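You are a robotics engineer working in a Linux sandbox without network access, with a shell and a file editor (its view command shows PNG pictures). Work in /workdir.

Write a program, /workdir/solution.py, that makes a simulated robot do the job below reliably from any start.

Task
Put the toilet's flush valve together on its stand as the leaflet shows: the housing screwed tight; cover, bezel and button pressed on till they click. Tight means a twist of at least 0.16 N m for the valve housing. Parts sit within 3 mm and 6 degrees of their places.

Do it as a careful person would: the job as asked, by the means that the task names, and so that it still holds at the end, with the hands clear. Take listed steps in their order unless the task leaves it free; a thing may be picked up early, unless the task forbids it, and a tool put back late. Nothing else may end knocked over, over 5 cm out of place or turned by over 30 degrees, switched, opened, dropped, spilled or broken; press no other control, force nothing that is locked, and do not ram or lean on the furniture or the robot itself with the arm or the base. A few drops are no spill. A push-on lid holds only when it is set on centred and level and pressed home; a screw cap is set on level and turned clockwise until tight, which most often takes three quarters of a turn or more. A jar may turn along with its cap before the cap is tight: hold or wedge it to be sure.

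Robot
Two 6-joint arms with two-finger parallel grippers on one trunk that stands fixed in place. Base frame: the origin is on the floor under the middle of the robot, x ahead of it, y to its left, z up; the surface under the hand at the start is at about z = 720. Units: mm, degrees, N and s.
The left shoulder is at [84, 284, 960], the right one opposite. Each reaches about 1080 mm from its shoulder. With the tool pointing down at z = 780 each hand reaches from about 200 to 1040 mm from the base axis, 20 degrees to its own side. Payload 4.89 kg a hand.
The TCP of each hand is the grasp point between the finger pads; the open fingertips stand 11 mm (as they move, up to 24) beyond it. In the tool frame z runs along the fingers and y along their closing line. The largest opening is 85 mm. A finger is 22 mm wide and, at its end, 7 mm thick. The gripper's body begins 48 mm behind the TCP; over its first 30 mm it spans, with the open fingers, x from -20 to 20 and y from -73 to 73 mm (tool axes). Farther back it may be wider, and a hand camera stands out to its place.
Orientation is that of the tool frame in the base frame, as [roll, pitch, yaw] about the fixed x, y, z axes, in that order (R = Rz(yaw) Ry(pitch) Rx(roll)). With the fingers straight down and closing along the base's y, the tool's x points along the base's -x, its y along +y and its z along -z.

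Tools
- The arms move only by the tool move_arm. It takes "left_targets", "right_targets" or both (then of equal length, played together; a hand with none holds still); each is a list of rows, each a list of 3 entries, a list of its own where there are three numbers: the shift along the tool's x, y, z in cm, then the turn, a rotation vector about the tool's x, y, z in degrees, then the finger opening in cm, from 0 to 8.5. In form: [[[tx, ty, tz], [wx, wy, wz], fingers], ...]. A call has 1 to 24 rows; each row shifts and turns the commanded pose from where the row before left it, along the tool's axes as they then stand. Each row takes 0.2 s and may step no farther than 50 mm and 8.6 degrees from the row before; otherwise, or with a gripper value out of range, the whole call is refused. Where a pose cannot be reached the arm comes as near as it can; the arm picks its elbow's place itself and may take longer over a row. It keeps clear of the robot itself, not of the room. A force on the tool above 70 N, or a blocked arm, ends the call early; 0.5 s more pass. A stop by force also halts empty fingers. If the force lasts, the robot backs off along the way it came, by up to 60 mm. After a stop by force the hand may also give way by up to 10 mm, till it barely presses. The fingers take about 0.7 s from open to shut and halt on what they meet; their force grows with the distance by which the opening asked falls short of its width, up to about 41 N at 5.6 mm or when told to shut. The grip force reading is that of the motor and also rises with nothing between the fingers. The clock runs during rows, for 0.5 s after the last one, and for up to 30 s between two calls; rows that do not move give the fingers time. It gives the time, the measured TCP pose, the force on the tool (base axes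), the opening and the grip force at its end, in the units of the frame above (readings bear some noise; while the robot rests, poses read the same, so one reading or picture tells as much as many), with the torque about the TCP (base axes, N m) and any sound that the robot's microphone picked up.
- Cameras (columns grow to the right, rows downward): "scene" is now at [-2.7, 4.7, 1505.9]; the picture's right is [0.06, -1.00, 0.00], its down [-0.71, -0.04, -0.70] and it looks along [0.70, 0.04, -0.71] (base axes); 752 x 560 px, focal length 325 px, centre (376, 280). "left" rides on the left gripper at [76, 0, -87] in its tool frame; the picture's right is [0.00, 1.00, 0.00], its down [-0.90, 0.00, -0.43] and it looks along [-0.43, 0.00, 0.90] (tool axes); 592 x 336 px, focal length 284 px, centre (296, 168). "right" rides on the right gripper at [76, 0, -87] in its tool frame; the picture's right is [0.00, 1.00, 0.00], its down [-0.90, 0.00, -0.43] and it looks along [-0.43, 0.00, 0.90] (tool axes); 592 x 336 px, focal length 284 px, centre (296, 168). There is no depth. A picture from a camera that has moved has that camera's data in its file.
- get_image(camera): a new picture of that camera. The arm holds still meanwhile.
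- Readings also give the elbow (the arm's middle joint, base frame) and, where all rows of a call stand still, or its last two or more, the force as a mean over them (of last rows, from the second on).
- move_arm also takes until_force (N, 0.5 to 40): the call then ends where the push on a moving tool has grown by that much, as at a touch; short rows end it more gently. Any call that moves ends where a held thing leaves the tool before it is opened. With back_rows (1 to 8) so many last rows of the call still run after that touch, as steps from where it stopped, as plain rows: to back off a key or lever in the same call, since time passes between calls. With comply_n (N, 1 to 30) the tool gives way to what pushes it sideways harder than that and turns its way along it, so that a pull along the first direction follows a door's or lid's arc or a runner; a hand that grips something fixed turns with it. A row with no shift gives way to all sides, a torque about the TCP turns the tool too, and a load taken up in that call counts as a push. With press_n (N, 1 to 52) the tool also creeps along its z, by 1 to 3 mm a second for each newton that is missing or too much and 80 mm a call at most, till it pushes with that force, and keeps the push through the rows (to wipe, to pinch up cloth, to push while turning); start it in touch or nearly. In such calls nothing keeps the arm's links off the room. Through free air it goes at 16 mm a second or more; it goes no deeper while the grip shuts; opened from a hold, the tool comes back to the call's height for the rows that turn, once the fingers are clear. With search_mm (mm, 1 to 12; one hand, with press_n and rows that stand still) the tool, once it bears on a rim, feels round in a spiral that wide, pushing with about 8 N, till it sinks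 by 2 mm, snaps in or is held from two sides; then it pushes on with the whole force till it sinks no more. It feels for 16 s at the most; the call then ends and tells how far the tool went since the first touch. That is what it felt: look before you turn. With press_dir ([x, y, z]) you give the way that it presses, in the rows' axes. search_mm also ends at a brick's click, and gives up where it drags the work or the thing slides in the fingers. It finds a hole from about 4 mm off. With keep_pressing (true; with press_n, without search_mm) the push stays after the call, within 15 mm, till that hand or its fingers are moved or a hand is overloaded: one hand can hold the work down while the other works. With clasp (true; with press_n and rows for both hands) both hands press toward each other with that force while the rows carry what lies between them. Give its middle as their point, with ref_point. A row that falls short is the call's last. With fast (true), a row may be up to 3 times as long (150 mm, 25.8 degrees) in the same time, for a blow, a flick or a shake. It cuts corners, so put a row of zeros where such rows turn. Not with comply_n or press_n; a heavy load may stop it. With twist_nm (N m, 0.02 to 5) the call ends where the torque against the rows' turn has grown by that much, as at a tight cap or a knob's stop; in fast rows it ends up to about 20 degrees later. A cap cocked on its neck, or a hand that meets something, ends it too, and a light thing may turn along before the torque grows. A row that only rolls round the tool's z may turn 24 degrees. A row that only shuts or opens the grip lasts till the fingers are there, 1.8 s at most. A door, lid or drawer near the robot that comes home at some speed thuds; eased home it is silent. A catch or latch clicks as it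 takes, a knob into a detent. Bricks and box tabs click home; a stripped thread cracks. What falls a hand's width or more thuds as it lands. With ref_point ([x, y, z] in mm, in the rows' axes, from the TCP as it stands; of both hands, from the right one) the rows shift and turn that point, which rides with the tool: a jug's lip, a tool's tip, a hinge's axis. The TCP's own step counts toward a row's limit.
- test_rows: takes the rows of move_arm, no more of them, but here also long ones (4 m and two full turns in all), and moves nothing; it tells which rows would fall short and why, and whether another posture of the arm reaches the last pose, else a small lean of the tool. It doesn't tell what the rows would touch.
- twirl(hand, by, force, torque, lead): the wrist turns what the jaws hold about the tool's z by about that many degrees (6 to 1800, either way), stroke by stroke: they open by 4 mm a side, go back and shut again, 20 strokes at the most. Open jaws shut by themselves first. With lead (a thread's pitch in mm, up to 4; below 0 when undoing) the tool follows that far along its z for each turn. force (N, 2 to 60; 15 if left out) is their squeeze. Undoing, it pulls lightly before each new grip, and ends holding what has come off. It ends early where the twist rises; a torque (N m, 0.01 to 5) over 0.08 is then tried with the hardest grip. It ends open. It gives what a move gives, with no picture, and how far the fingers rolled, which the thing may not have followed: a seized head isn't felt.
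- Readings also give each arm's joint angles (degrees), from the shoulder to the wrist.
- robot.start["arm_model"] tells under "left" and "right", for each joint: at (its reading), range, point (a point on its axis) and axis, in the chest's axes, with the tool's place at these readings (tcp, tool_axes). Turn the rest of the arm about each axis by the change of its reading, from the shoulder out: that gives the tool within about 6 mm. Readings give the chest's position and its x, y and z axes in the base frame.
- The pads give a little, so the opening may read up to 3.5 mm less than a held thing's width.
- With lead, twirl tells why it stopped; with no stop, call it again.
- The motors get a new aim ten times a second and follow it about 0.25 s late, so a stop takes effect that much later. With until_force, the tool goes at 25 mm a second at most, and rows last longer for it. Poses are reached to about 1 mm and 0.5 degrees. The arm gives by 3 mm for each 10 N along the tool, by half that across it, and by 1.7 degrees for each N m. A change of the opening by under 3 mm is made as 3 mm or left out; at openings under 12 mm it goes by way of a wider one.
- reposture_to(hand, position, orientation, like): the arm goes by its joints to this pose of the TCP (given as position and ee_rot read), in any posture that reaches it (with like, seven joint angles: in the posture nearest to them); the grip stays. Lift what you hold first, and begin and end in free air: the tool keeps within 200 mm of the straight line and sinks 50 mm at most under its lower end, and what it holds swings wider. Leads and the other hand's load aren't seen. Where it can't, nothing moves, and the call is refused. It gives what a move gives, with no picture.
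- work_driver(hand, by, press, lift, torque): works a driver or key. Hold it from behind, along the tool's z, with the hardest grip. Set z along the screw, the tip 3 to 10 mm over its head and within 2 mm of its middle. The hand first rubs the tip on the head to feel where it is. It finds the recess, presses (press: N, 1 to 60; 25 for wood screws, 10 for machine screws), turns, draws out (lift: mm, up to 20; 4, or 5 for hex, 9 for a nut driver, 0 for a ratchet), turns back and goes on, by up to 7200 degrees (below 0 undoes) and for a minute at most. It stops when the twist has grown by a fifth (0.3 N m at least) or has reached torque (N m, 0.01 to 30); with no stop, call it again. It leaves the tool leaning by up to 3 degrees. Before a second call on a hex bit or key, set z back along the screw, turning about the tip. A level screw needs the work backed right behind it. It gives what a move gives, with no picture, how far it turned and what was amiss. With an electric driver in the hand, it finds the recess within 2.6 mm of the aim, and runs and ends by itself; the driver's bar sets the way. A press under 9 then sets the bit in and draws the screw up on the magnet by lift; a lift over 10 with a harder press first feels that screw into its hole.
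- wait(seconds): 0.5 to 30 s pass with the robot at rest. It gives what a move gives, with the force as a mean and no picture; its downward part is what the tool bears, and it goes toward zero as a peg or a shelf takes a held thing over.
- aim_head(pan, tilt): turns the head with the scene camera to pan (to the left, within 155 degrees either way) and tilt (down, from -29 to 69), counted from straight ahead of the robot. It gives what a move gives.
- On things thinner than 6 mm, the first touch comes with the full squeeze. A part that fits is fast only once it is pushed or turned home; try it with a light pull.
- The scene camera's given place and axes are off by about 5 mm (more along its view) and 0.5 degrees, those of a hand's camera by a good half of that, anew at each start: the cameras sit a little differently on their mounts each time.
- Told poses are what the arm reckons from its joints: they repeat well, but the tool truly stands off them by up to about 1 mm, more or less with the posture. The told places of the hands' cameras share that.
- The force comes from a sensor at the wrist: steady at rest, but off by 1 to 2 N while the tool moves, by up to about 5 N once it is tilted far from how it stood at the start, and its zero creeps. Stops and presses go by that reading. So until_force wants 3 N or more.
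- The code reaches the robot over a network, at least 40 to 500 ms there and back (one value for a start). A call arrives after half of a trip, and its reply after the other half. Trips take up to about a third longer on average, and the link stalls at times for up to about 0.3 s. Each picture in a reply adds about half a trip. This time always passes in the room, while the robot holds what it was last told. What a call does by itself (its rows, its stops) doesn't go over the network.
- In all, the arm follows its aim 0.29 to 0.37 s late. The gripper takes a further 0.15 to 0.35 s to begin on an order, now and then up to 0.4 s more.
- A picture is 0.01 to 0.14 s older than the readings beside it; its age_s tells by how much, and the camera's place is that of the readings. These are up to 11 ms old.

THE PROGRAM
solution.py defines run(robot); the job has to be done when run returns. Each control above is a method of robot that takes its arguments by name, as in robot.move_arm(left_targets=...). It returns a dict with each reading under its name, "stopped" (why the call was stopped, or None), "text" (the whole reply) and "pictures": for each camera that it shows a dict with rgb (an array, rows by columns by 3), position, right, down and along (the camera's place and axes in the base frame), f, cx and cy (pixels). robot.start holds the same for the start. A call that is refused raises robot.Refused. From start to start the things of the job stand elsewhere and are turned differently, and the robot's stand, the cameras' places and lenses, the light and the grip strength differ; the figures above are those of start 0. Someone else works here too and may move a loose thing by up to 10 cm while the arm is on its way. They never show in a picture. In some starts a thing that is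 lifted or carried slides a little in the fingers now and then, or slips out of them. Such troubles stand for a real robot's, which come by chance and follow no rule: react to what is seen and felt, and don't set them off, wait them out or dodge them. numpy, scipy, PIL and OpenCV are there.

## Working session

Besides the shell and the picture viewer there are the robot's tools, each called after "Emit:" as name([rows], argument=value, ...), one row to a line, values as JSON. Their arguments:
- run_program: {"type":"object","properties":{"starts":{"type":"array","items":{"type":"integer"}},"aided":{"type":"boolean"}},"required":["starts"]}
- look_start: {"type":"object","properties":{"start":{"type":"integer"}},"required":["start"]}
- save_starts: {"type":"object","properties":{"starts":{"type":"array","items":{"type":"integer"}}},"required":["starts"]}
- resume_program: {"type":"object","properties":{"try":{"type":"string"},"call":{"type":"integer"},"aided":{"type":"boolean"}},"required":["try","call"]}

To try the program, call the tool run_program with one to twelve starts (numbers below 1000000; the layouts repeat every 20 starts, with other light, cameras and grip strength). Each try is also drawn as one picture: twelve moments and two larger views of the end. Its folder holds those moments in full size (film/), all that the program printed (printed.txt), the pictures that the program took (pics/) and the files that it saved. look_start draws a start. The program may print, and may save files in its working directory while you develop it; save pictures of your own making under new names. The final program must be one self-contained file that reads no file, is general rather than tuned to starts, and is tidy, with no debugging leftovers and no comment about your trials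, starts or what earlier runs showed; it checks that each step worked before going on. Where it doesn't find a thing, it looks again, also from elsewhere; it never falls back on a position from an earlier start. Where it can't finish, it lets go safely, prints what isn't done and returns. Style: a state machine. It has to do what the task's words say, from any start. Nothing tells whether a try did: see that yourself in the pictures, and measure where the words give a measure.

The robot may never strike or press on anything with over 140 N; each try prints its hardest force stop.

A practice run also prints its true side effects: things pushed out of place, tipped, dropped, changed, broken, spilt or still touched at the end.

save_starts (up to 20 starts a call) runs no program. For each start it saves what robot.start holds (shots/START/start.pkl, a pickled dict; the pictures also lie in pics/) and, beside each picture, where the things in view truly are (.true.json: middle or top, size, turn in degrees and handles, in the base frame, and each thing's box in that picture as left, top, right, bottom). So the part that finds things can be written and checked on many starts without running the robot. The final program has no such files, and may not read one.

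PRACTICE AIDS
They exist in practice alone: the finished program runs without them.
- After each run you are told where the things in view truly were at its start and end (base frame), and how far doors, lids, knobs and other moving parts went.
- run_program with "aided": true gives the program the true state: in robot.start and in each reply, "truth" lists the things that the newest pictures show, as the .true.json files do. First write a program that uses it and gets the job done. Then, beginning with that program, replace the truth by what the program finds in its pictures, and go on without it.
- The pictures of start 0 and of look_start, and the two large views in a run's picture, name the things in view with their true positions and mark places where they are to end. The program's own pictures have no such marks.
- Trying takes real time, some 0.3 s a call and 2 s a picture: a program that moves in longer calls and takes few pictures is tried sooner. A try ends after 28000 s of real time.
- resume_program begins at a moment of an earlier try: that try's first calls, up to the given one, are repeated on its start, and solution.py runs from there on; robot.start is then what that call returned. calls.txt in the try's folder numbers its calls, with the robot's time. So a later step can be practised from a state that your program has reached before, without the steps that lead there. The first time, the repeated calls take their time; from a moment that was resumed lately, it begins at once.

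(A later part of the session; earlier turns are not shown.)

```bash
cd /workdir; cat src/e_job.py
```

```text
# ----------------------------------------------------------------------------------------- the job

class State(Enum):
    SURVEY = auto()         # find the stand
    CALIBRATE = auto()      # measure on the stand how the hands' cameras sit
    SEEK = auto()           # look over the bench for the next part
    SIGHT = auto()          # measure from close by a part that stands as it was laid out
    EXAMINE = auto()        # measure from three sides a part that may lie anyhow
    GRIP = auto()
    SET_DOWN = auto()       # put a badly held part on the bench, for a better grip
    CARRY = auto()          # bring it over the stand and line it up
    INSERT = auto()
    SCREW = auto()
    RELEASE = auto()
    CHECK = auto()          # see that it sits in its place
    PRESS = auto()
    ADVANCE = auto()        # go on to the leaflet's next step
    RECOVER = auto()        # after a move that was stopped or fell short
    GIVE_UP = auto()
    CLEAR = auto()          # take the hands away
    END = auto()


MOST_VISITS = 30            # to one state for one part
LIKELY = 0.42               # merits
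SURE = 0.55
SURE_ON_THE_VALVE = 0.62    # where the edges of the parts below flatter a find
TIGHT = 0.26                # twist at the wrist, with a margin for friction over the 0.16 that is asked
ASKEW = 30.0                # up to this tilt a part is taken from its top
SQUARE = 168.0              # from this angle between its axis and the fingers on, it is held well enough
NUDGES = ((0, 0), (0, 0), (1.3, 0), (-1.3, 0), (0, 1.3), (0, -1.3))


class Job:
    def __init__(self, robot):
        self.robot = robot
        self.hands = [Hand(robot, "right"), Hand(robot, "left")]
        self.hand = None            # the hand at work
        self.calibrated = []
        self.stand = None
        self.bench = None           # where the stand was first seen, between the boards and before the leaflet
        self.fitted = 0             # how many of the leaflet's parts are home
        self.loose = {}             # where the others were last seen
        self.begin_part()

    def begin_part(self):
        self.counts = Counter()
        self.strayed = False        # it may no longer stand upright where it was laid out
        self.outlooks = []          # places from which the bench is still to be searched
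        self.leads = []             # each a list of places where its middle may be
        self.refuted = []           # places where it only seemed to be
        self.tried = []             # the tool's poses in grips that failed
        self.width = None           # of the present grip
        self.hold = None            # its pose in the tool's frame
        self.screwed = False

    def run(self):
        state = State.SURVEY
        while state is not State.END:
            self.counts[state] += 1
            if self.counts[state] > MOST_VISITS:
                state = {State.GIVE_UP: State.CLEAR, State.CLEAR: State.END}.get(state, State.GIVE_UP)
                continue
            try:
                state = getattr(self, state.name.lower())()
            except (Mishap, ValueError, self.robot.Refused) as trouble:
                print(f"{state.name.lower()}: {trouble}")
                state = state if state in (State.GIVE_UP, State.CLEAR) else State.RECOVER
        missing = [part.name for part in LEAFLET[self.fitted:]]
        print("Not done: " + ", ".join(missing) if missing else "The flush valve is put together.")

    # What is known of the bench

    @property
    def part(self):
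        return LEAFLET[self.fitted]

    def in_place(self, foot, stand=None):
        """The pose of a part on the stand's axis with its foot at a height."""
        stand = stand or self.stand
        return Pose(at_height(stand.place, foot), stand.R)

    def assembly(self, stand=None):
        return [(part.shape, self.in_place(part.home, stand)) for part in LEAFLET[:self.fitted]]

    def held(self):
        return [(self.part.shape, self.hand.pose @ self.hold)] if self.hold else []

    def others(self):
        return [(part.shape, pose) for part, pose in self.loose.items() if part is not self.part]

    def obstacles(self):
        return [(STAND, self.stand), *self.assembly(), *self.others()]

    def skyline(self, start, end, margin):
        """The height of the highest thing within a margin of a way."""
        line = np.linspace(start, end, 25)
        return max([BOARD + 20] + [shape.span(pose)[1] for shape, pose in self.obstacles()
                                   if min(gap(place, pose.place) for place in line) < margin + shape.radius])

    def entry(self):
        """The height at which the foot of a part is still clear of the valve."""
        return max(shape.span(pose)[1] for shape, pose in [(STAND, self.stand), *self.assembly()]) + 8

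    def sits(self, pose):
        """Whether the present part is in its place at a pose, or lacks only the screwing or the pressing."""
        highest = self.part.home if self.screwed else self.part.touch
        return (gap(pose.place, self.stand.place) < 2.8 and pose.tilt < 5
                and self.part.home - 5 < pose.place[2] < highest + 3.5)

    def by_the_leaflet(self, place):
        return place[0] - self.bench[0] > 150

    def plausible(self, view, part, middle):
        """Whether a find is neither one of the leaflet's drawings nor known to be false."""
        beyond, aside = middle[:2] - self.bench[:2]
        too_far = beyond > (232 if abs(aside) < 340 else 290)
        refuted = part is self.part and any(gap(middle, place) < 15 for place in self.refuted)
        return not (too_far or refuted or (self.by_the_leaflet(middle) and view.on_paper(part.shape, middle)))

    def possible(self, pose, slack):
        """Whether the present part is, at a pose, neither sunk into the bench nor inside the valve."""
        shape = self.part.shape
        middle, core = pose.outer(shape.middle), min(shape.radius, shape.height / 2) - 5
        inside = gap(middle, self.stand.place) < SEAT.shape.radius + core and middle[2] < self.part.home + core
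        return not inside and shape.span(pose)[0] > TABLE - slack

    def on_the_stand(self):
        """The lead for a part that may have landed on the valve."""
        feet = np.arange(self.part.touch, max(self.entry(), self.part.touch + 1), 18)
        return [at_height(self.stand.place, foot + self.part.shape.height / 2) for foot in feet]

    # Looking

    def use(self, hand):
        for other in self.hands:
            if other is not hand:
                other.park()
        self.hand = hand

    def use_hand_for(self, place):
        """Takes the hand that best reaches both a place and the stand, without crossing far to the other side."""
        def stretch(hand):
            return max(gap(hand.shoulder, place), gap(hand.shoulder, self.stand.place)) - 40 * (hand is self.hand)

        self.use(min([hand for hand in self.hands if place[1] * hand.outward > -190], key=stretch))

    def look_from(self, place, height=TRAVEL, yaw=0.0, lean=0.0):
        """A picture from above a place, or from as near it as the arm gets."""
        hand = self.hand
        place = hand.shoulder + (place[:2] - hand.shoulder) * min(1.0, 830 / gap(hand.shoulder, place))
        far = gap(hand.pose.place, place) > 60
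        hand.travel(Pose(at_height(place, height), attitude(yaw, (0, -lean, 0))), max(height, TRAVEL * far), within=10)
        return hand.look()

    def spot_stand(self, view, reach=130, screens=(), socket=False):
        """Looks for the stand round its last place, and for its socket if asked. Tells whether it was found."""
        shape = STAND if socket else STAND_RIM
        spread = ON_A_LEVEL if self.hand in self.calibrated else UPRIGHT
        finds = scan(view, shape, yawed(shape, self.stand.place), reach, spread, self.held())
        for guess in [pose for pose, _ in finds[:1] if socket] + [self.stand] + [pose for pose, _ in finds]:
            hiding = [*self.assembly(guess), *self.held(), *screens]
            pose, merit = fit([view], shape, fit([view], shape, guess, spread, hiding)[0], spread, hiding)
            if merit > SURE:
                self.stand = Pose(at_height(pose.place, TABLE), pose.R if socket else self.stand.R)
                return True
        return False

    def find_stand(self):
        """Looks for the stand from high up and from several places. Gives the picture that shows it."""
        for shift in ((20, 0), (-80, 0), (70, 0), (-40, 120), (-40, -120)):
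            view = self.look_from(self.stand.place[:2] + shift, TRAVEL + 40)
            if self.spot_stand(view, 200, socket=not self.fitted):
                return view
        raise Mishap("the stand is not to be seen")

    def take_stock(self, view):
        """Notes the loose parts that a picture shows upright. Gives their poses."""
        self.spot_stand(view, socket=not self.fitted)
        things = self.assembly()
        finds = [(merit, part, pose) for part in LEAFLET[self.fitted:] for pose, merit in
                 scan(view, part.shape, yawed(part.shape, at_height(view.eye, part.stored)), 380, UPRIGHT, count=4)]
        seen = {}
        for merit, part, pose in sorted(finds, key=lambda find: -find[0]):
            needed = SURE if part in self.loose else LIKELY
            taken = any(gap(pose.place, other.place) < 0.8 * (part.shape.radius + shape.radius)
                        for shape, other in things)
            if merit < needed or part in seen or taken or not self.plausible(view, part, pose.outer(part.shape.middle)):
                continue
            if view.merit(part.shape, pose, [(STAND, self.stand), *things]) > LIKELY:
                seen[part] = pose
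                things.append((part.shape, pose))
        self.loose.update(seen)
        return seen

    def strays_in(self, view):
        """Leads for the present part that a picture gives, whichever way it may lie."""
        shape, finds = self.part.shape, []
        patches = view.patches(shape, self.assembly() + self.others())
        for place in [place for place in patches if self.plausible(view, self.part, place)][:3]:
            finds += [(merit, pose.outer(shape.middle))
                      for pose, merit in scan_tumbled([view], shape, [place], self.obstacles())
                      if merit > SURE and self.possible(pose, 20)][:1]
        return [[at_height(middle, z) for z in sorted({max(middle[2], TABLE), patches[0][2]})]
                for _, middle in sorted(finds, key=lambda find: -find[0]) if self.plausible(view, self.part, middle)]

    def regard_hold(self, view):
        """Measures how the held part sits in the fingers. Tells whether the picture shows it there."""
        shape, expected = self.part.shape, view.tool @ self.hold
        pads = view.tool.outer(UP * (tip_reach(view.opening) - 8))
        slides = np.arange(0, max(shape.height / 3, 5), 4)
        guesses = [expected.turned(view.tool.R[:, 1] * tilt, pads).shifted(view.tool.R @ (across, 0, along))
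                   for tilt, across, along in product(either_way(9, 18), either_way(3), slides)]
        pose, merit = fit([view], shape, expected, IN_THE_JAWS)
        if merit < 0.85:
            rough = sorted(guesses[1:], key=lambda guess: -view.scores(shape, guess.R, guess.place[None])[0])
            for guess in rough[:4]:
                other, other_merit = fit([view], shape, guess, IN_THE_JAWS)
                if other_merit > merit + 0.05:
                    pose, merit = other, other_merit
        if merit > LIKELY:
            self.hold = view.tool.inverse() @ pose
        return merit > LIKELY

    # Planning

    def grips_from_the_top(self, pose):
        """The tool's poses that take the present part from its top, the straight and the high ones first."""
        part, ranked = self.part, []
        for lean, yaw, side in product(either_way(20, 35), either_way(20, 40, 60, 85, 110), (1, -1)):
            R = attitude(yaw, arc(UP, pose.axis)) @ turn([0, lean, 0])
            tips = pose.outer(UP * max(part.tip, 0.22 * abs(lean))) + side * part.off_centre * R[:, 1]
            if R[2, 2] < -0.8 and (part.off_centre or side == 1):
                lower_tip = tips[2] - abs(R[2, 1]) * part.width
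                ranked.append(((abs(lean), -round(lower_tip / 4)), Pose(tips - tip_reach(part.width) * R[:, 2], R)))
        return [tool for _, tool in sorted(ranked, key=lambda entry: entry[0])]

    def grips_crosswise(self, pose):
        """The tool's poses that take a fallen part by its waist, those first that right it the most."""
        waist, floor, ranked = pose.outer(UP * self.part.waist), self.part.shape.span(pose)[0], []
        for yaw, sway in product(either_way(*range(5, 126, 5)), either_way(9, 18)):
            swayed = attitude(yaw) @ turn([sway, 0, 0])
            for lean in (35, 0, -30) if abs(swayed[:, 1] @ pose.axis) < 0.06 else ():
                R = swayed @ turn([0, -lean, 0])
                tips = waist + 8 * R[:, 2]
                tips[2] = max(tips[2], floor + 2.5 + 11 * abs(R[2, 0]) + (clear_of(self.width) / 2 + 7) * abs(R[2, 1]))
                if not sway or (tips - waist) @ R[:, 2] > 0:
                    righting = round(3 * R @ (-0.25, 0, 1) @ pose.axis, 1)
                    ranked.append(((abs(sway), righting), Pose(tips - tip_reach(self.width) * R[:, 2], R)))
        return [tool for _, tool in sorted(ranked, key=lambda entry: entry[0])]

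    def grips_endwise(self, pose):
        """The tool's poses that take a fallen part by its two ends, a little over its axis."""
        line = pose.axis * np.sign(pose.axis[1])
        yaw = math.degrees(math.atan2(-line[0], line[1]))
        square = attitude(yaw, arc(attitude(yaw)[:, 1], line))
        middle = pose.outer(self.part.shape.middle)
        return [Pose(middle - (5 + tip_reach(self.width)) * R[:, 2], R)
                for R in (square @ turn([0, -lean, 0]) for lean in (0, 15, 30))]

    def choose_grip(self, pose):
        """Sets the grip's width. Gives the tool's pose for it and the one from which the fingers set out."""
        part, shape = self.part, self.part.shape
        walls = [wall_behind(pose.outer(shape.hull))] if self.by_the_leaflet(pose.outer(shape.middle)) else []
        if pose.tilt < (2 * ASKEW if part.off_centre else ASKEW):
            self.width, grips = part.width, self.grips_from_the_top
        elif walls and abs(pose.axis[1]) > 0.7 and clear_of(shape.height) < WIDE:
            self.width, grips = shape.height, self.grips_endwise
        else:
            self.width, grips = 2 * shape.radius if part.off_centre else part.width, self.grips_crosswise
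        tools, opening = grips(pose), clear_of(self.width)
        untried = [tool for tool in tools if not any(tool.resembles(other) for other in self.tried)]
        tool = roomiest(untried or tools, opening, hulls(self.obstacles()) + walls)
        top = max(self.skyline(pose.place, pose.place, 62), shape.span(pose)[1]) + 12 + 50 * abs(tool.R[2, 1])
< truncated lines 275-280 >
....part.shape.nuts:
            R = turn(((self.stand.yaw - Pose(UP, R @ self.hold.R).yaw + 30) % 60 - 30) * UP) @ R
        return Pose(at_height(self.stand.place, foot) - R @ self.hold.place, R)

    def tool_for_the_bench(self):
        """The tool's pose that rests the held part before the boards, as nearly upright as the hand allows."""
        shape, yaw = self.part.shape, math.copysign(90, self.hand.yaw)
        flat = attitude(yaw)
        attitudes = [attitude(yaw, arc(flat @ self.hold.axis, axis)) for axis in (UP, flat[:, 0], -flat[:, 0], -UP)]
        R = next((R for R in attitudes if R[2, 2] < -0.4 and R[2, 0] > -0.6 and R[:, 1] @ flat[:, 1] > 0.4), flat)
        resting = Pose(np.zeros(3), R) @ self.hold
        foot = np.r_[resting.outer(shape.middle)[:2], shape.span(resting)[0]]
        tools = [Pose(self.bench + (-175, y * self.hand.outward, 0) - foot, R) for y in (120, 40, 200, -40)]
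        return roomiest(tools, WIDE, hulls(self.obstacles()), 35.0)

    # The states

    def survey(self):
        def views():
            if self.counts[State.SURVEY] == 1:
                yield from (hand.view(self.robot.start) for hand in self.hands)
            for x, y in ((600, -80), (600, 120), (450, -200), (450, 200), (740, -200), (740, 200)):
                self.use(self.hands[y > 0])
                yield self.look_from(np.array([x, y]), TRAVEL + 80)

        for view in views():
            for pose, merit in scan(view, STAND, yawed(STAND, at_height(view.eye, TABLE)), 420, UPRIGHT)[:1]:
                if merit > SURE:
                    self.stand = Pose(at_height(pose.place, TABLE), pose.R)
                    self.bench = self.stand.place
                    return State.CALIBRATE
        return State.GIVE_UP

    def calibrate(self):
        hand = self.hands[len(self.calibrated)]
        self.use(hand)
        views = [self.find_stand()]
        rough = self.stand
        views += [self.look_from(rough.place, TABLE + 75, yaw) for yaw in (60, 0, -60)]
        edges = [view.outline(STAND, rough)[:2] for view in views]

        def placed(x):
            return rough.turned(x[2] * UP, rough.place).shifted([x[0], x[1], 0])

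        def outlines(x):
            pose = placed(x)
            for view in views:
                view.remount(x[3:])
            return [(view, pose.outer(points), tangents @ pose.R.T) for view, (points, tangents) in zip(views, edges)]

        x = settle(outlines, (5, 5, 5, 3, 3, 6, 0.5, 0.5, 0.5), 12)
        outlines(x)
        if min(view.merit(STAND, placed(x)) for view in views) < SURE:
            return State.CALIBRATE
        self.stand, hand.mount = placed(x), x[3:]
        self.calibrated.append(hand)
        self.take_stock(views[0])
        return State.SEEK if len(self.calibrated) == len(self.hands) else State.CALIBRATE

    def seek(self):
        last = self.loose.pop(self.part, None)
        if last or not self.outlooks:
            centre = last.place[:2] - (15, 0) if last else self.bench[:2]
            grid = [self.bench[:2] + (x, y) for x in (-260, -140, -20, 100) for y in either_way(200, 400)]
            self.outlooks = [centre] + sorted(grid, key=lambda place: gap(place, centre))
        while self.outlooks:
            place = self.outlooks.pop(0)
            self.use_hand_for(place)
            view = self.look_from(place)
            pose = self.take_stock(view).get(self.part)
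            if pose and not self.strayed:
                return State.SIGHT if last and gap(pose.place, last.place) < 12 else State.SEEK
            if self.strayed:
                self.loose.pop(self.part, None)
                self.leads = self.strays_in(view) or ([[pose.outer(self.part.shape.middle)]] if pose else [])
                if self.leads:
                    return State.EXAMINE
        self.counts["rounds"] += 1
        self.strayed, self.refuted, self.leads = True, [], [self.on_the_stand()]
        return State.EXAMINE if self.counts["rounds"] < 3 else State.GIVE_UP

    def sight(self):
        part, hand, pose = self.part, self.hand, self.loose[self.part]
        hand.set_opening(WIDE)
        hand.travel(self.choose_grip(pose)[1], hand.pose.place[2])
        view = hand.look()
        guesses = [Pose(at_height(pose.place, level), pose.R) for level in sorted({TABLE, BOARD, part.stored})]
        finds = scan(view, part.shape, guesses, 14, UPRIGHT, self.obstacles())
        if not finds or finds[0][1] < LIKELY:
            self.counts["doubts"] += 1
            self.strayed = self.counts["doubts"] > 1
            return State.SEEK
        pose = finds[0][0]
        level = min(guesses, key=lambda guess: abs(guess.place[2] - pose.place[2])).place[2]
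        if abs(level - pose.place[2]) < 3:
            ray = pose.outer(part.shape.middle) - view.eye
            pose, _ = fit([view], part.shape, pose.shifted(ray * (level - pose.place[2]) / ray[2]), ON_A_LEVEL,
                          self.obstacles())
        self.loose[part] = pose
        return State.GRIP

    def examine(self):
        part, shape, middles = self.part, self.part.shape, self.leads.pop(0)
        place = middles[-1]
        self.use_hand_for(place)
        self.hand.opening = WIDE
        height = max(self.skyline(place, place, 110), place[2] + max(shape.radius, shape.height / 2)) + 45
        lean = 25 * self.by_the_leaflet(place)
        back = (height - place[2]) * math.tan(math.radians(lean))
        views = [self.look_from(place - (back, 0, 0), height, yaw, lean) for yaw in either_way(65)]
        finds = [find for find in scan_tumbled(views, shape, middles, self.obstacles()) if self.possible(find[0], 5)]
        needed = SURE_ON_THE_VALVE if gap(place, self.stand.place) < 20 else SURE
        if not finds or finds[0][1] < needed:
            self.refuted.append(place)
            return State.EXAMINE if self.leads else State.SEEK
        pose = finds[0][0]
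        if part.reversible and pose.tilt > 90:
            pose = flipped(shape, pose)
        self.loose[part], self.leads = pose, []
        return self.next_step() if self.sits(pose) else State.GRIP

    def grip(self):
        part, hand, pose = self.part, self.hand, self.loose[self.part]
        tool, hover = self.choose_grip(pose)
        self.tried.append(tool)
        hand.opening = clear_of(self.width)
        turning = np.linalg.norm(turn_of(hand.pose.R.T @ hover.R)) > 10
        hand.travel(hover, max(TRAVEL if turning else hand.pose.place[2], hover.place[2]), within=0.9)
        if hand.feel(tool.place - hand.pose.place) and (tool.place - hand.pose.place) @ tool.axis > 2:
            hand.move(hover, stride=20)
            return State.SEEK
        hand.set_opening(self.width - 7)
        self.hold = hand.pose.inverse() @ pose
        if hand.holding and hand.reading("width") < self.width + 8 and self.regard_hold(hand.look()):
            self.tried, self.screwed = [], False
            for either in self.hands:
                either.clicked = False
            return State.CARRY if self.hold.tilt > SQUARE else State.SET_DOWN
        self.let_go(hover)
        return State.SEEK

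    def let_go(self, retreat=None):
        """Opens the fingers and draws them back to a pose, if one is given."""
        self.hand.set_opening(clear_of(self.width))
        self.hold = None
        self.hand.ease_off()
        if retreat:
            self.hand.move(retreat, stride=20)

    def set_down(self):
        hand, shape = self.hand, self.part.shape
        tool = self.tool_for_the_bench()
        hanging = np.linalg.norm(self.hold.outer(shape.hull), axis=1).max()
        height = self.skyline(hand.pose.place, tool.place, 110) + 40 + hanging
        hand.travel(tool.shifted(40 * UP), max(height, tool.place[2] + 40))
        if not hand.holding:
            return State.RECOVER
        hand.feel(-46 * UP, 4.0)
        middle = (hand.pose @ self.hold).outer(shape.middle)
        self.let_go(hand.pose.shifted(-70 * hand.pose.axis))
        hand.rise()
        self.strayed, self.leads = True, [[middle]]
        self.loose[self.part] = Pose(middle)
        return State.EXAMINE

    def carry(self):
        hand, entry = self.hand, self.entry()
        yaws = either_way(60) if self.part.shape.nuts else either_way(30, 60)
        seated = [self.tool_for(self.part.touch, yaw) for yaw in yaws]
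        yaw = yaw_and_lean(roomiest(seated, clear_of(self.width), hulls(self.others())).R)[0]
        goal = self.tool_for(entry + 4, yaw)
        goal.place[2] = max(goal.place[2], TABLE + 125)
        height = max(self.skyline(hand.pose.place, goal.place, 70) + 15 + self.tool_for(0).place[2], goal.place[2])
        if gap(hand.pose.place, goal.place) < 10:
            height = goal.place[2]
        hand.travel(goal, height)
        view = hand.look()
        if not hand.holding:
            return State.RECOVER
        if not self.regard_hold(view) or self.hold.tilt < SQUARE:
            return State.SET_DOWN
        before = self.stand
        if not self.spot_stand(view) or (not self.fitted and gap(before.place, self.stand.place) > 5):
            self.find_stand()
            return State.CARRY
        if gap(before.place, self.stand.place) > 5 or gap(self.tool_for(entry, yaw).place, goal.place) > 5:
            return State.CARRY
        nudge = NUDGES[self.counts[State.INSERT] % len(NUDGES)]
        hand.move(self.tool_for(entry - 3, yaw).shifted([*nudge, 0]), within=0.9)
        return State.INSERT

    def insert(self):
        hand, part, start = self.hand, self.part, self.hand.pose

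        def excess():
            return (hand.pose @ self.hold).place[2] - part.touch

        touched = hand.feel(-UP * (excess() + 6))
        if touched and part.shape.nuts and 2.5 < excess() < 9 and hand.holding:
            hand.play([STILL] * 8, press_n=14, comply_n=1)
        if not hand.holding:
            return State.RECOVER
        if touched and -5 < excess() < 2.5:
            return State.SCREW if part.finish == "screw" else State.RELEASE
        hand.move(start, stride=10)
        return State.CARRY if self.counts[State.INSERT] % 5 else State.SET_DOWN

    def screw(self):
        hand = self.hand
        grip = Pose(at_height(self.stand.place, TABLE + 112.5), attitude(110))
        self.width, self.hold = self.part.width, None
        turned = twist = 0.0
        for _ in range(5):
            hand.set_opening(clear_of(self.width))
            hand.roll(hand.yaw - 110, 22, rise=8.0)
            hand.move(grip, stride=20, within=0.9)
            hand.set_opening(0.0)
            if not self.width - 9 < hand.reading("width") < self.width + 3:
                return State.RELEASE
            idle = hand.reading("ft_torque")[2]
            while hand.yaw > -107:
                start = hand.yaw
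                if turned < 380:
                    stopped = hand.roll(min(start + 110, 400 - turned), 15, press_n=8, twist_nm=0.2)
                else:
                    stopped = hand.roll(min(start + 110, np.clip((TIGHT + 0.02 - twist) / 0.014, 3, 20)), 7, press_n=8)
                turned = max(turned + start - hand.yaw, 380 * stopped)
                twist = hand.reading("ft_torque")[2] - idle
                if twist >= TIGHT:
                    self.screwed = True
                    print(f"{self.part.name}: tight at {twist:.2f} N m")
                    return State.RELEASE
        return State.RELEASE

    def release(self):
        hand = self.hand
        top = max(self.entry(), self.part.touch + self.part.shape.height + 8)
        self.let_go(Pose(at_height(hand.pose.place, top + 8 + tip_reach(clear_of(self.width))), hand.pose.R))
        return State.CHECK

    def check(self):
        part = self.part
        self.hand.opening = WIDE
        view = self.look_from(self.stand.place + (20, 0, 0), max(self.entry(), part.touch + part.shape.height + 8) + 35)
        if not self.spot_stand(view, screens=[(part.shape, self.in_place(part.home))]):
            view = self.find_stand()
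        pose, merit = fit([view], part.shape, self.in_place(part.home), NEARLY_UPRIGHT,
                          [(STAND, self.stand), *self.assembly()])
        if merit > SURE and self.sits(pose):
            return self.next_step()
        self.strayed, self.leads = True, [self.on_the_stand()]
        self.loose[part] = self.in_place(part.home)
        return State.EXAMINE

    def next_step(self):
        """What is left to do for a part that sits on the valve."""
        if self.part.finish == "screw" and not self.screwed:
            return State.SCREW
        return State.PRESS if self.part.finish == "click" else State.ADVANCE

    def press(self):
        part, hand = self.part, self.hand
        opening, bearing = part.press
        reach = tip_reach(opening)
        hand.opening = float(opening)
        hand.move(Pose(at_height(self.stand.place, max(self.entry(), part.touch + part.shape.height + 8) + reach),
                       FINGERS_DOWN), stride=15, within=0.9)
        start = hand.pose
        touched = hand.feel(UP * (part.home + bearing + reach - 4 - start.place[2]), 4.0)
        clicked = False
        if touched and -4 < hand.pose.place[2] - reach - bearing - part.touch < 3:
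            for force in (22, 36, 52, 52):
                if not clicked:
                    hand.play([STILL] * 5, press_n=force)
                    clicked = any(either.clicked for either in self.hands)
            hand.ease_off()
        hand.move(start)
        if clicked:
            print(f"{part.name}: clicked")
            return State.ADVANCE
        self.loose[part] = self.in_place(part.touch)
        return State.CHECK if self.counts[State.PRESS] % 3 else State.GRIP

    def advance(self):
        print(f"{self.part.name}: fitted")
        self.loose.pop(self.part, None)
        self.fitted += 1
        self.begin_part()
        return State.SEEK if self.fitted < len(LEAFLET) else State.CLEAR

    def recover(self):
        hand = self.hand
        if len(self.calibrated) < len(self.hands):
            return State.SURVEY
        hand.play([STILL] * 2)
        if self.hold and hand.holding:
            well_held = self.regard_hold(hand.look()) and self.hold.tilt > SQUARE
            return State.CARRY if well_held and self.counts[State.RECOVER] % 2 else State.SET_DOWN
        if self.hold:
            print(f"{self.part.name}: slipped out of the fingers")
            self.strayed, self.loose[self.part] = True, Pose(at_height(hand.pose.place, TABLE))
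        if self.width:
            self.let_go()
        hand.rise()
        return State.CHECK if self.counts[State.CARRY] and gap(hand.pose.place, self.stand.place) < 70 else State.SEEK

    def give_up(self):
        if self.hold and self.hand.holding:
            self.set_down()
        return State.CLEAR

    def clear(self):
        for hand in self.hands:
            hand.ease_off()
            hand.park()
        return State.END


def run(robot):
    Job(robot).run()
```

```bash
cd /workdir; cat dev/lg.sh; dev/lg.sh runs/033_start42 200 | tail -70; cat runs/033_start42/printed.txt | tail -20; ls runs/033_start42
```

```text
#!/bin/bash
sed -e 's/| stand TRUE.*//' -e 's/lean \[[^]]*\] //' -e 's/  */ /g' -e 's/e on the tool changed by as much as was asked/TOUCH/' -e "s/{'until_force': /{uf/" -e 's/\.0\b//g' -e 's/Tz -\?0.0[012] //' $1/log.txt | cut -c1-${2:-190}
 747.8 r n12 w85 -> [ 521.3 -460.6 958.7] yaw 0.3 F [ 0. -0.1 -0.2] Tz 0.03 w 85.3 TRUE [734, 69, 779] yaw -99 tilt 0 z [776, 781]
 751.6 l n15 w85 -> [ 598.8 -133.1 933. ] yaw -0.2 F [-0.1 -0.3 -0.2] w 85.3 TRUE [734, 69, 779] yaw -99 tilt 0 z [776, 781]
 PIC v119_seek_seal TRUE [734, 69, 779] yaw -99 tilt 0 z [776, 781] 
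 stand True [735.58 69.04 720. ] tilt 0 yaw -0.1 0.79
 stock cover [ 711. -215. 728.] 0.94; button [ 775. -147. 728.] 0.90; piston [838. -91. 732.] 0.85; housing [ 839. -215. 728.] 0.79; bezel [711. -87. 729.] 0.72
 strays []
 756.8 l n7 w85 -> [480.4 67.2 934.4] yaw -0.2 F [-0.4 -0.5 0.2] Tz 0.03 w 85.3 TRUE [734, 69, 779] yaw -99 tilt 0 z [776, 781]
 PIC v120_seek_seal TRUE [734, 69, 779] yaw -99 tilt 0 z [776, 781] 
 stand True [734.58 68.3 720. ] tilt 0 yaw -0.1 0.78
 stock 
 strays []
 761.7 l n6 w85 -> [479. 267.4 934.7] yaw 0.3 F [ 0. -0.5 -0.2] Tz 0.03 w 85.3 TRUE [734, 69, 779] yaw -99 tilt 0 z [776, 781]
 PIC v121_seek_seal TRUE [734, 69, 779] yaw -99 tilt 0 z [776, 781] 
 stand True [734.07 67.99 720. ] tilt 0 yaw -0.1 0.87
 stock ring [721. 339. 728.] 0.92
 strays []
 767.4 l n10 w85 -> [ 480.2 -132.2 935.4] yaw 0.3 F [-0.4 0.7 0.2] w 85.3 TRUE [734, 69, 779] yaw -99 tilt 0 z [776, 781]
 PIC v122_seek_seal TRUE [734, 69, 779] yaw -99 tilt 0 z [776, 781] 
 stand True [733.83 67.9 720. ] tilt 0 yaw -0.1 0.57
 stock cover [ 711. -215. 728.] 0.96; button [ 774. -147. 729.] 0.90; bezel [712. -86. 728.] 0.71
 strays []
 774 l n16 w85 -> [723.2 467. 934.5] yaw -0.4 F [-0.5 -0.6 -0.3] w 85.3 TRUE [734, 69, 779] yaw -99 tilt 0 z [776, 781]
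 PIC v123_seek_seal TRUE [734, 69, 779] yaw -99 tilt 0 z [776, 781] 
 stand False [733.83 67.9 720. ] tilt 0 yaw -0.1 0.00
 stock float [825. 340. 729.] 1.00; ring [720. 340. 729.] 0.96
 strays []
 778.6 l n6 w85 -> [520.5 459.2 959.2] yaw 0.2 F [ 0. -0.2 -0.1] Tz 0.04 w 85.3 TRUE [734, 69, 779] yaw -99 tilt 0 z [776, 781]
 780.8 r n7 w85 -> [ 720.3 -333. 934.8] yaw 0.2 F [-0.3 -0.2 -0.2] w 85.3 TRUE [734, 69, 779] yaw -99 tilt 0 z [776, 781]
 PIC v124_seek_seal TRUE [734, 69, 779] yaw -99 tilt 0 z [776, 781] 
 stand False [733.83 67.9 720. ] tilt 0 yaw -0.1 0.00
 stock cover [ 710. -214. 730.] 0.84; piston [835. -89. 733.] 0.83; bezel [709. -84. 728.] 0.72; button [ 774. -145. 729.] 0.58
 strays []
 785.8 r n7 w85 -> [ 519.3 -459.5 960.2] yaw -0.3 F [ 0.2 0.2 -0.1] Tz 0.03 w 85.3 TRUE [734, 69, 779] yaw -99 tilt 0 z [776, 781]
 788.5 l n9 w85 -> [840.3 467.1 935.9] yaw 0.1 F [-0.9 -0.3 -0.6] Tz 0.03 w 85.3 TRUE [734, 69, 779] yaw -99 tilt 0 z [776, 781]
 PIC v125_seek_seal TRUE [734, 69, 779] yaw -99 tilt 0 z [776, 781] 
 stand False [733.83 67.9 720. ] tilt 0 yaw -0.1 0.00
 stock float [825. 339. 728.] 0.81
 tumbled 1 [999. 540. 732.] [981.7 525.2 733.7] t108 0.60 | [982.2 525.7 733.9] t71 0.69 | [976.1 542.2 729.9] t60 0.53
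 strays []
 794.3 l n7 w85 -> [600. 468.5 935.1] yaw -0.3 F [-0.1 0. -0.2] w 85.3 TRUE [734, 69, 779] yaw -99 tilt 0 z [776, 781]
 PIC v126_seek_seal TRUE [734, 69, 779] yaw -99 tilt 0 z [776, 781] 
 stand False [733.83 67.9 720. ] tilt 0 yaw -0.1 0.48
 stock float [826. 339. 728.] 0.87
 strays []
 798.2 l n3 w85 -> [520.7 459.6 960.1] yaw 0.2 F [ 0.1 -0.7 -0.2] w 85.3 TRUE [734, 69, 779] yaw -99 tilt 0 z [776, 781]
 800.9 r n9 w85 -> [ 840.3 -331.7 933.9] yaw 0.2 F [-0.2 0.1 0. ] w 85.3 TRUE [734, 69, 779] yaw -99 tilt 0 z [776, 781]
 PIC v127_seek_seal TRUE [734, 69, 779] yaw -99 tilt 0 z [776, 781] 
 stand False [733.83 67.9 720. ] tilt 0 yaw -0.1 0.00
 stock button [ 773. -145. 729.] 0.79; piston [835. -90. 733.] 0.78; housing [ 838. -213. 730.] 0.64
 strays []
 805.9 r n7 w85 -> [ 600. -332.3 935.2] yaw 0.2 F [-0.3 0.2 0.2] Tz 0.03 w 85.3 TRUE [734, 69, 779] yaw -99 tilt 0 z [776, 781]
 PIC v128_seek_seal TRUE [734, 69, 779] yaw -99 tilt 0 z [776, 781] 
 stand True [732.16 71.25 720. ] tilt 0 yaw -0.1 0.77
 stock housing [ 841. -212. 728.] 0.65; bezel [710. -83. 728.] 0.64
 strays []
 810.1 r n5 w85 -> [ 520. -459.4 960.2] yaw -0.3 F [ 0.3 0. -0.3] w 85.3 TRUE [734, 69, 779] yaw -99 tilt 0 z [776, 781]
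 811.6 l n3 w85 -> [480.2 467. 935. ] yaw 0.2 F [ 0.1 -0.1 0.5] Tz 0.03 w 85.3 TRUE [734, 69, 779] yaw -99 tilt 0 z [776, 781]
 PIC v129_seek_seal TRUE [734, 69, 779] yaw -99 tilt 0 z [776, 781] 
 stand False [732.16 71.25 720. ] tilt 0 yaw -0.1 0.00
 stock ring [721. 339. 728.] 0.94
 strays []
 815.6 l n3 w85 -> [519.6 460.1 960.2] yaw -0.3 F [-0.4 -0.4 -0.1] w 85.3 TRUE [734, 69, 779] yaw -99 tilt 0 z [776, 781]
 817.4 r n5 w85 -> [ 479.6 -332.8 935. ] yaw -0.3 F [-0.1 0.5 -0.3] w 85.3 TRUE [734, 69, 779] yaw -99 tilt 0 z [776, 781]
 PIC v130_seek_seal TRUE [734, 69, 779] yaw -99 tilt 0 z [776, 781] 
 stand False [732.16 71.25 720. ] tilt 0 yaw -0.1 0.00
 stock cover [ 712. -212. 729.] 0.75
 strays []
GIVE_UP rubber seal
CLEAR rubber seal
 821.7 r n5 w85 -> [ 520.5 -460.3 959.4] yaw 0.3 F [-0.3 0.4 -0.3] Tz 0.03 w 85.3 TRUE [734, 69, 779] yaw -99 tilt 0 z [776, 781]
carry: forced drop
valve seat: slipped out of the fingers
valve seat: fitted
carry: forced drop
rubber seal: slipped out of the fingers
grip: the left hand cannot reach [1013.  498.  811.]
Not done: rubber seal, valve piston, valve housing, valve float, valve cover, spacer ring, button bezel, flush button
calls.txt
film
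film.png
log.txt
pics
printed.txt
solution.py
v000_survey_seat.pkl
v001_calibrate_seat.pkl
v002_calibrate_seat.pkl
v003_calibrate_seat.pkl
v004_calibrate_seat.pkl
v005_calibrate_seat.pkl
v006_calibrate_seat.pkl
v007_calibrate_seat.pkl
v008_calibrate_seat.pkl
v009_seek_seat.pkl
v010_sight_seat.pkl
v011_grip_seat.pkl
v012_carry_seat.pkl
v013_check_seat.pkl
v014_seek_seal.pkl
v015_sight_seal.pkl
v016_grip_seal.pkl
v017_carry_seal.pkl
v018_check_seal.pkl
v019_examine_seal.pkl
v020_examine_seal.pkl
v021_examine_seal.pkl
v022_seek_seal.pkl
v023_seek_seal.pkl
v024_seek_seal.pkl
v025_seek_seal.pkl
v026_seek_seal.pkl
v027_seek_seal.pkl
v028_examine_seal.pkl
v029_examine_seal.pkl
v030_examine_seal.pkl
v031_seek_seal.pkl
v032_examine_seal.pkl
v033_examine_seal.pkl
v034_examine_seal.pkl
v035_seek_seal.pkl
v036_seek_seal.pkl
v037_seek_seal.pkl
v038_seek_seal.pkl
v039_seek_seal.pkl
v040_seek_seal.pkl
v041_seek_seal.pkl
v042_seek_seal.pkl
v043_seek_seal.pkl
v044_examine_seal.pkl
v045_examine_seal.pkl
v046_examine_seal.pkl
v047_seek_seal.pkl
v048_examine_seal.pkl
v049_examine_seal.pkl
v050_examine_seal.pkl
v051_seek_seal.pkl
v052_examine_seal.pkl
v053_examine_seal.pkl
v054_examine_seal.pkl
v055_seek_seal.pkl
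v056_seek_seal.pkl
v057_seek_seal.pkl
v058_seek_seal.pkl
v059_seek_seal.pkl
v060_seek_seal.pkl
v061_seek_seal.pkl
v062_seek_seal.pkl
v063_seek_seal.pkl
v064_seek_seal.pkl
v065_seek_seal.pkl
v066_seek_seal.pkl
v067_seek_seal.pkl
v068_seek_seal.pkl
v069_seek_seal.pkl
v070_seek_seal.pkl
v071_seek_seal.pkl
v072_seek_seal.pkl
v073_seek_seal.pkl
v074_examine_seal.pkl
v075_examine_seal.pkl
v076_examine_seal.pkl
v077_seek_seal.pkl
v078_seek_seal.pkl
v079_seek_seal.pkl
v080_seek_seal.pkl
v081_seek_seal.pkl
v082_seek_seal.pkl
v083_seek_seal.pkl
v084_examine_seal.pkl
v085_examine_seal.pkl
v086_examine_seal.pkl
v087_seek_seal.pkl
v088_seek_seal.pkl
v089_seek_seal.pkl
v090_seek_seal.pkl
v091_seek_seal.pkl
v092_seek_seal.pkl
v093_seek_seal.pkl
v094_seek_seal.pkl
v095_seek_seal.pkl
v096_examine_seal.pkl
v097_examine_seal.pkl
v098_examine_seal.pkl
v099_seek_seal.pkl
v100_seek_seal.pkl
v101_seek_seal.pkl
v102_seek_seal.pkl
v103_seek_seal.pkl
v104_examine_seal.pkl
v105_examine_seal.pkl
v106_examine_seal.pkl
v107_seek_seal.pkl
v108_seek_seal.pkl
v109_seek_seal.pkl
v110_seek_seal.pkl
v111_seek_seal.pkl
v112_seek_seal.pkl
v113_seek_seal.pkl
v114_examine_seal.pkl
v115_examine_seal.pkl
v116_examine_seal.pkl
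v117_seek_seal.pkl
v118_seek_seal.pkl
v119_seek_seal.pkl
v120_seek_seal.pkl
v121_seek_seal.pkl
v122_seek_seal.pkl
v123_seek_seal.pkl
v124_seek_seal.pkl
v125_seek_seal.pkl
v126_seek_seal.pkl
v127_seek_seal.pkl
v128_seek_seal.pkl
v129_seek_seal.pkl
v130_seek_seal.pkl
```

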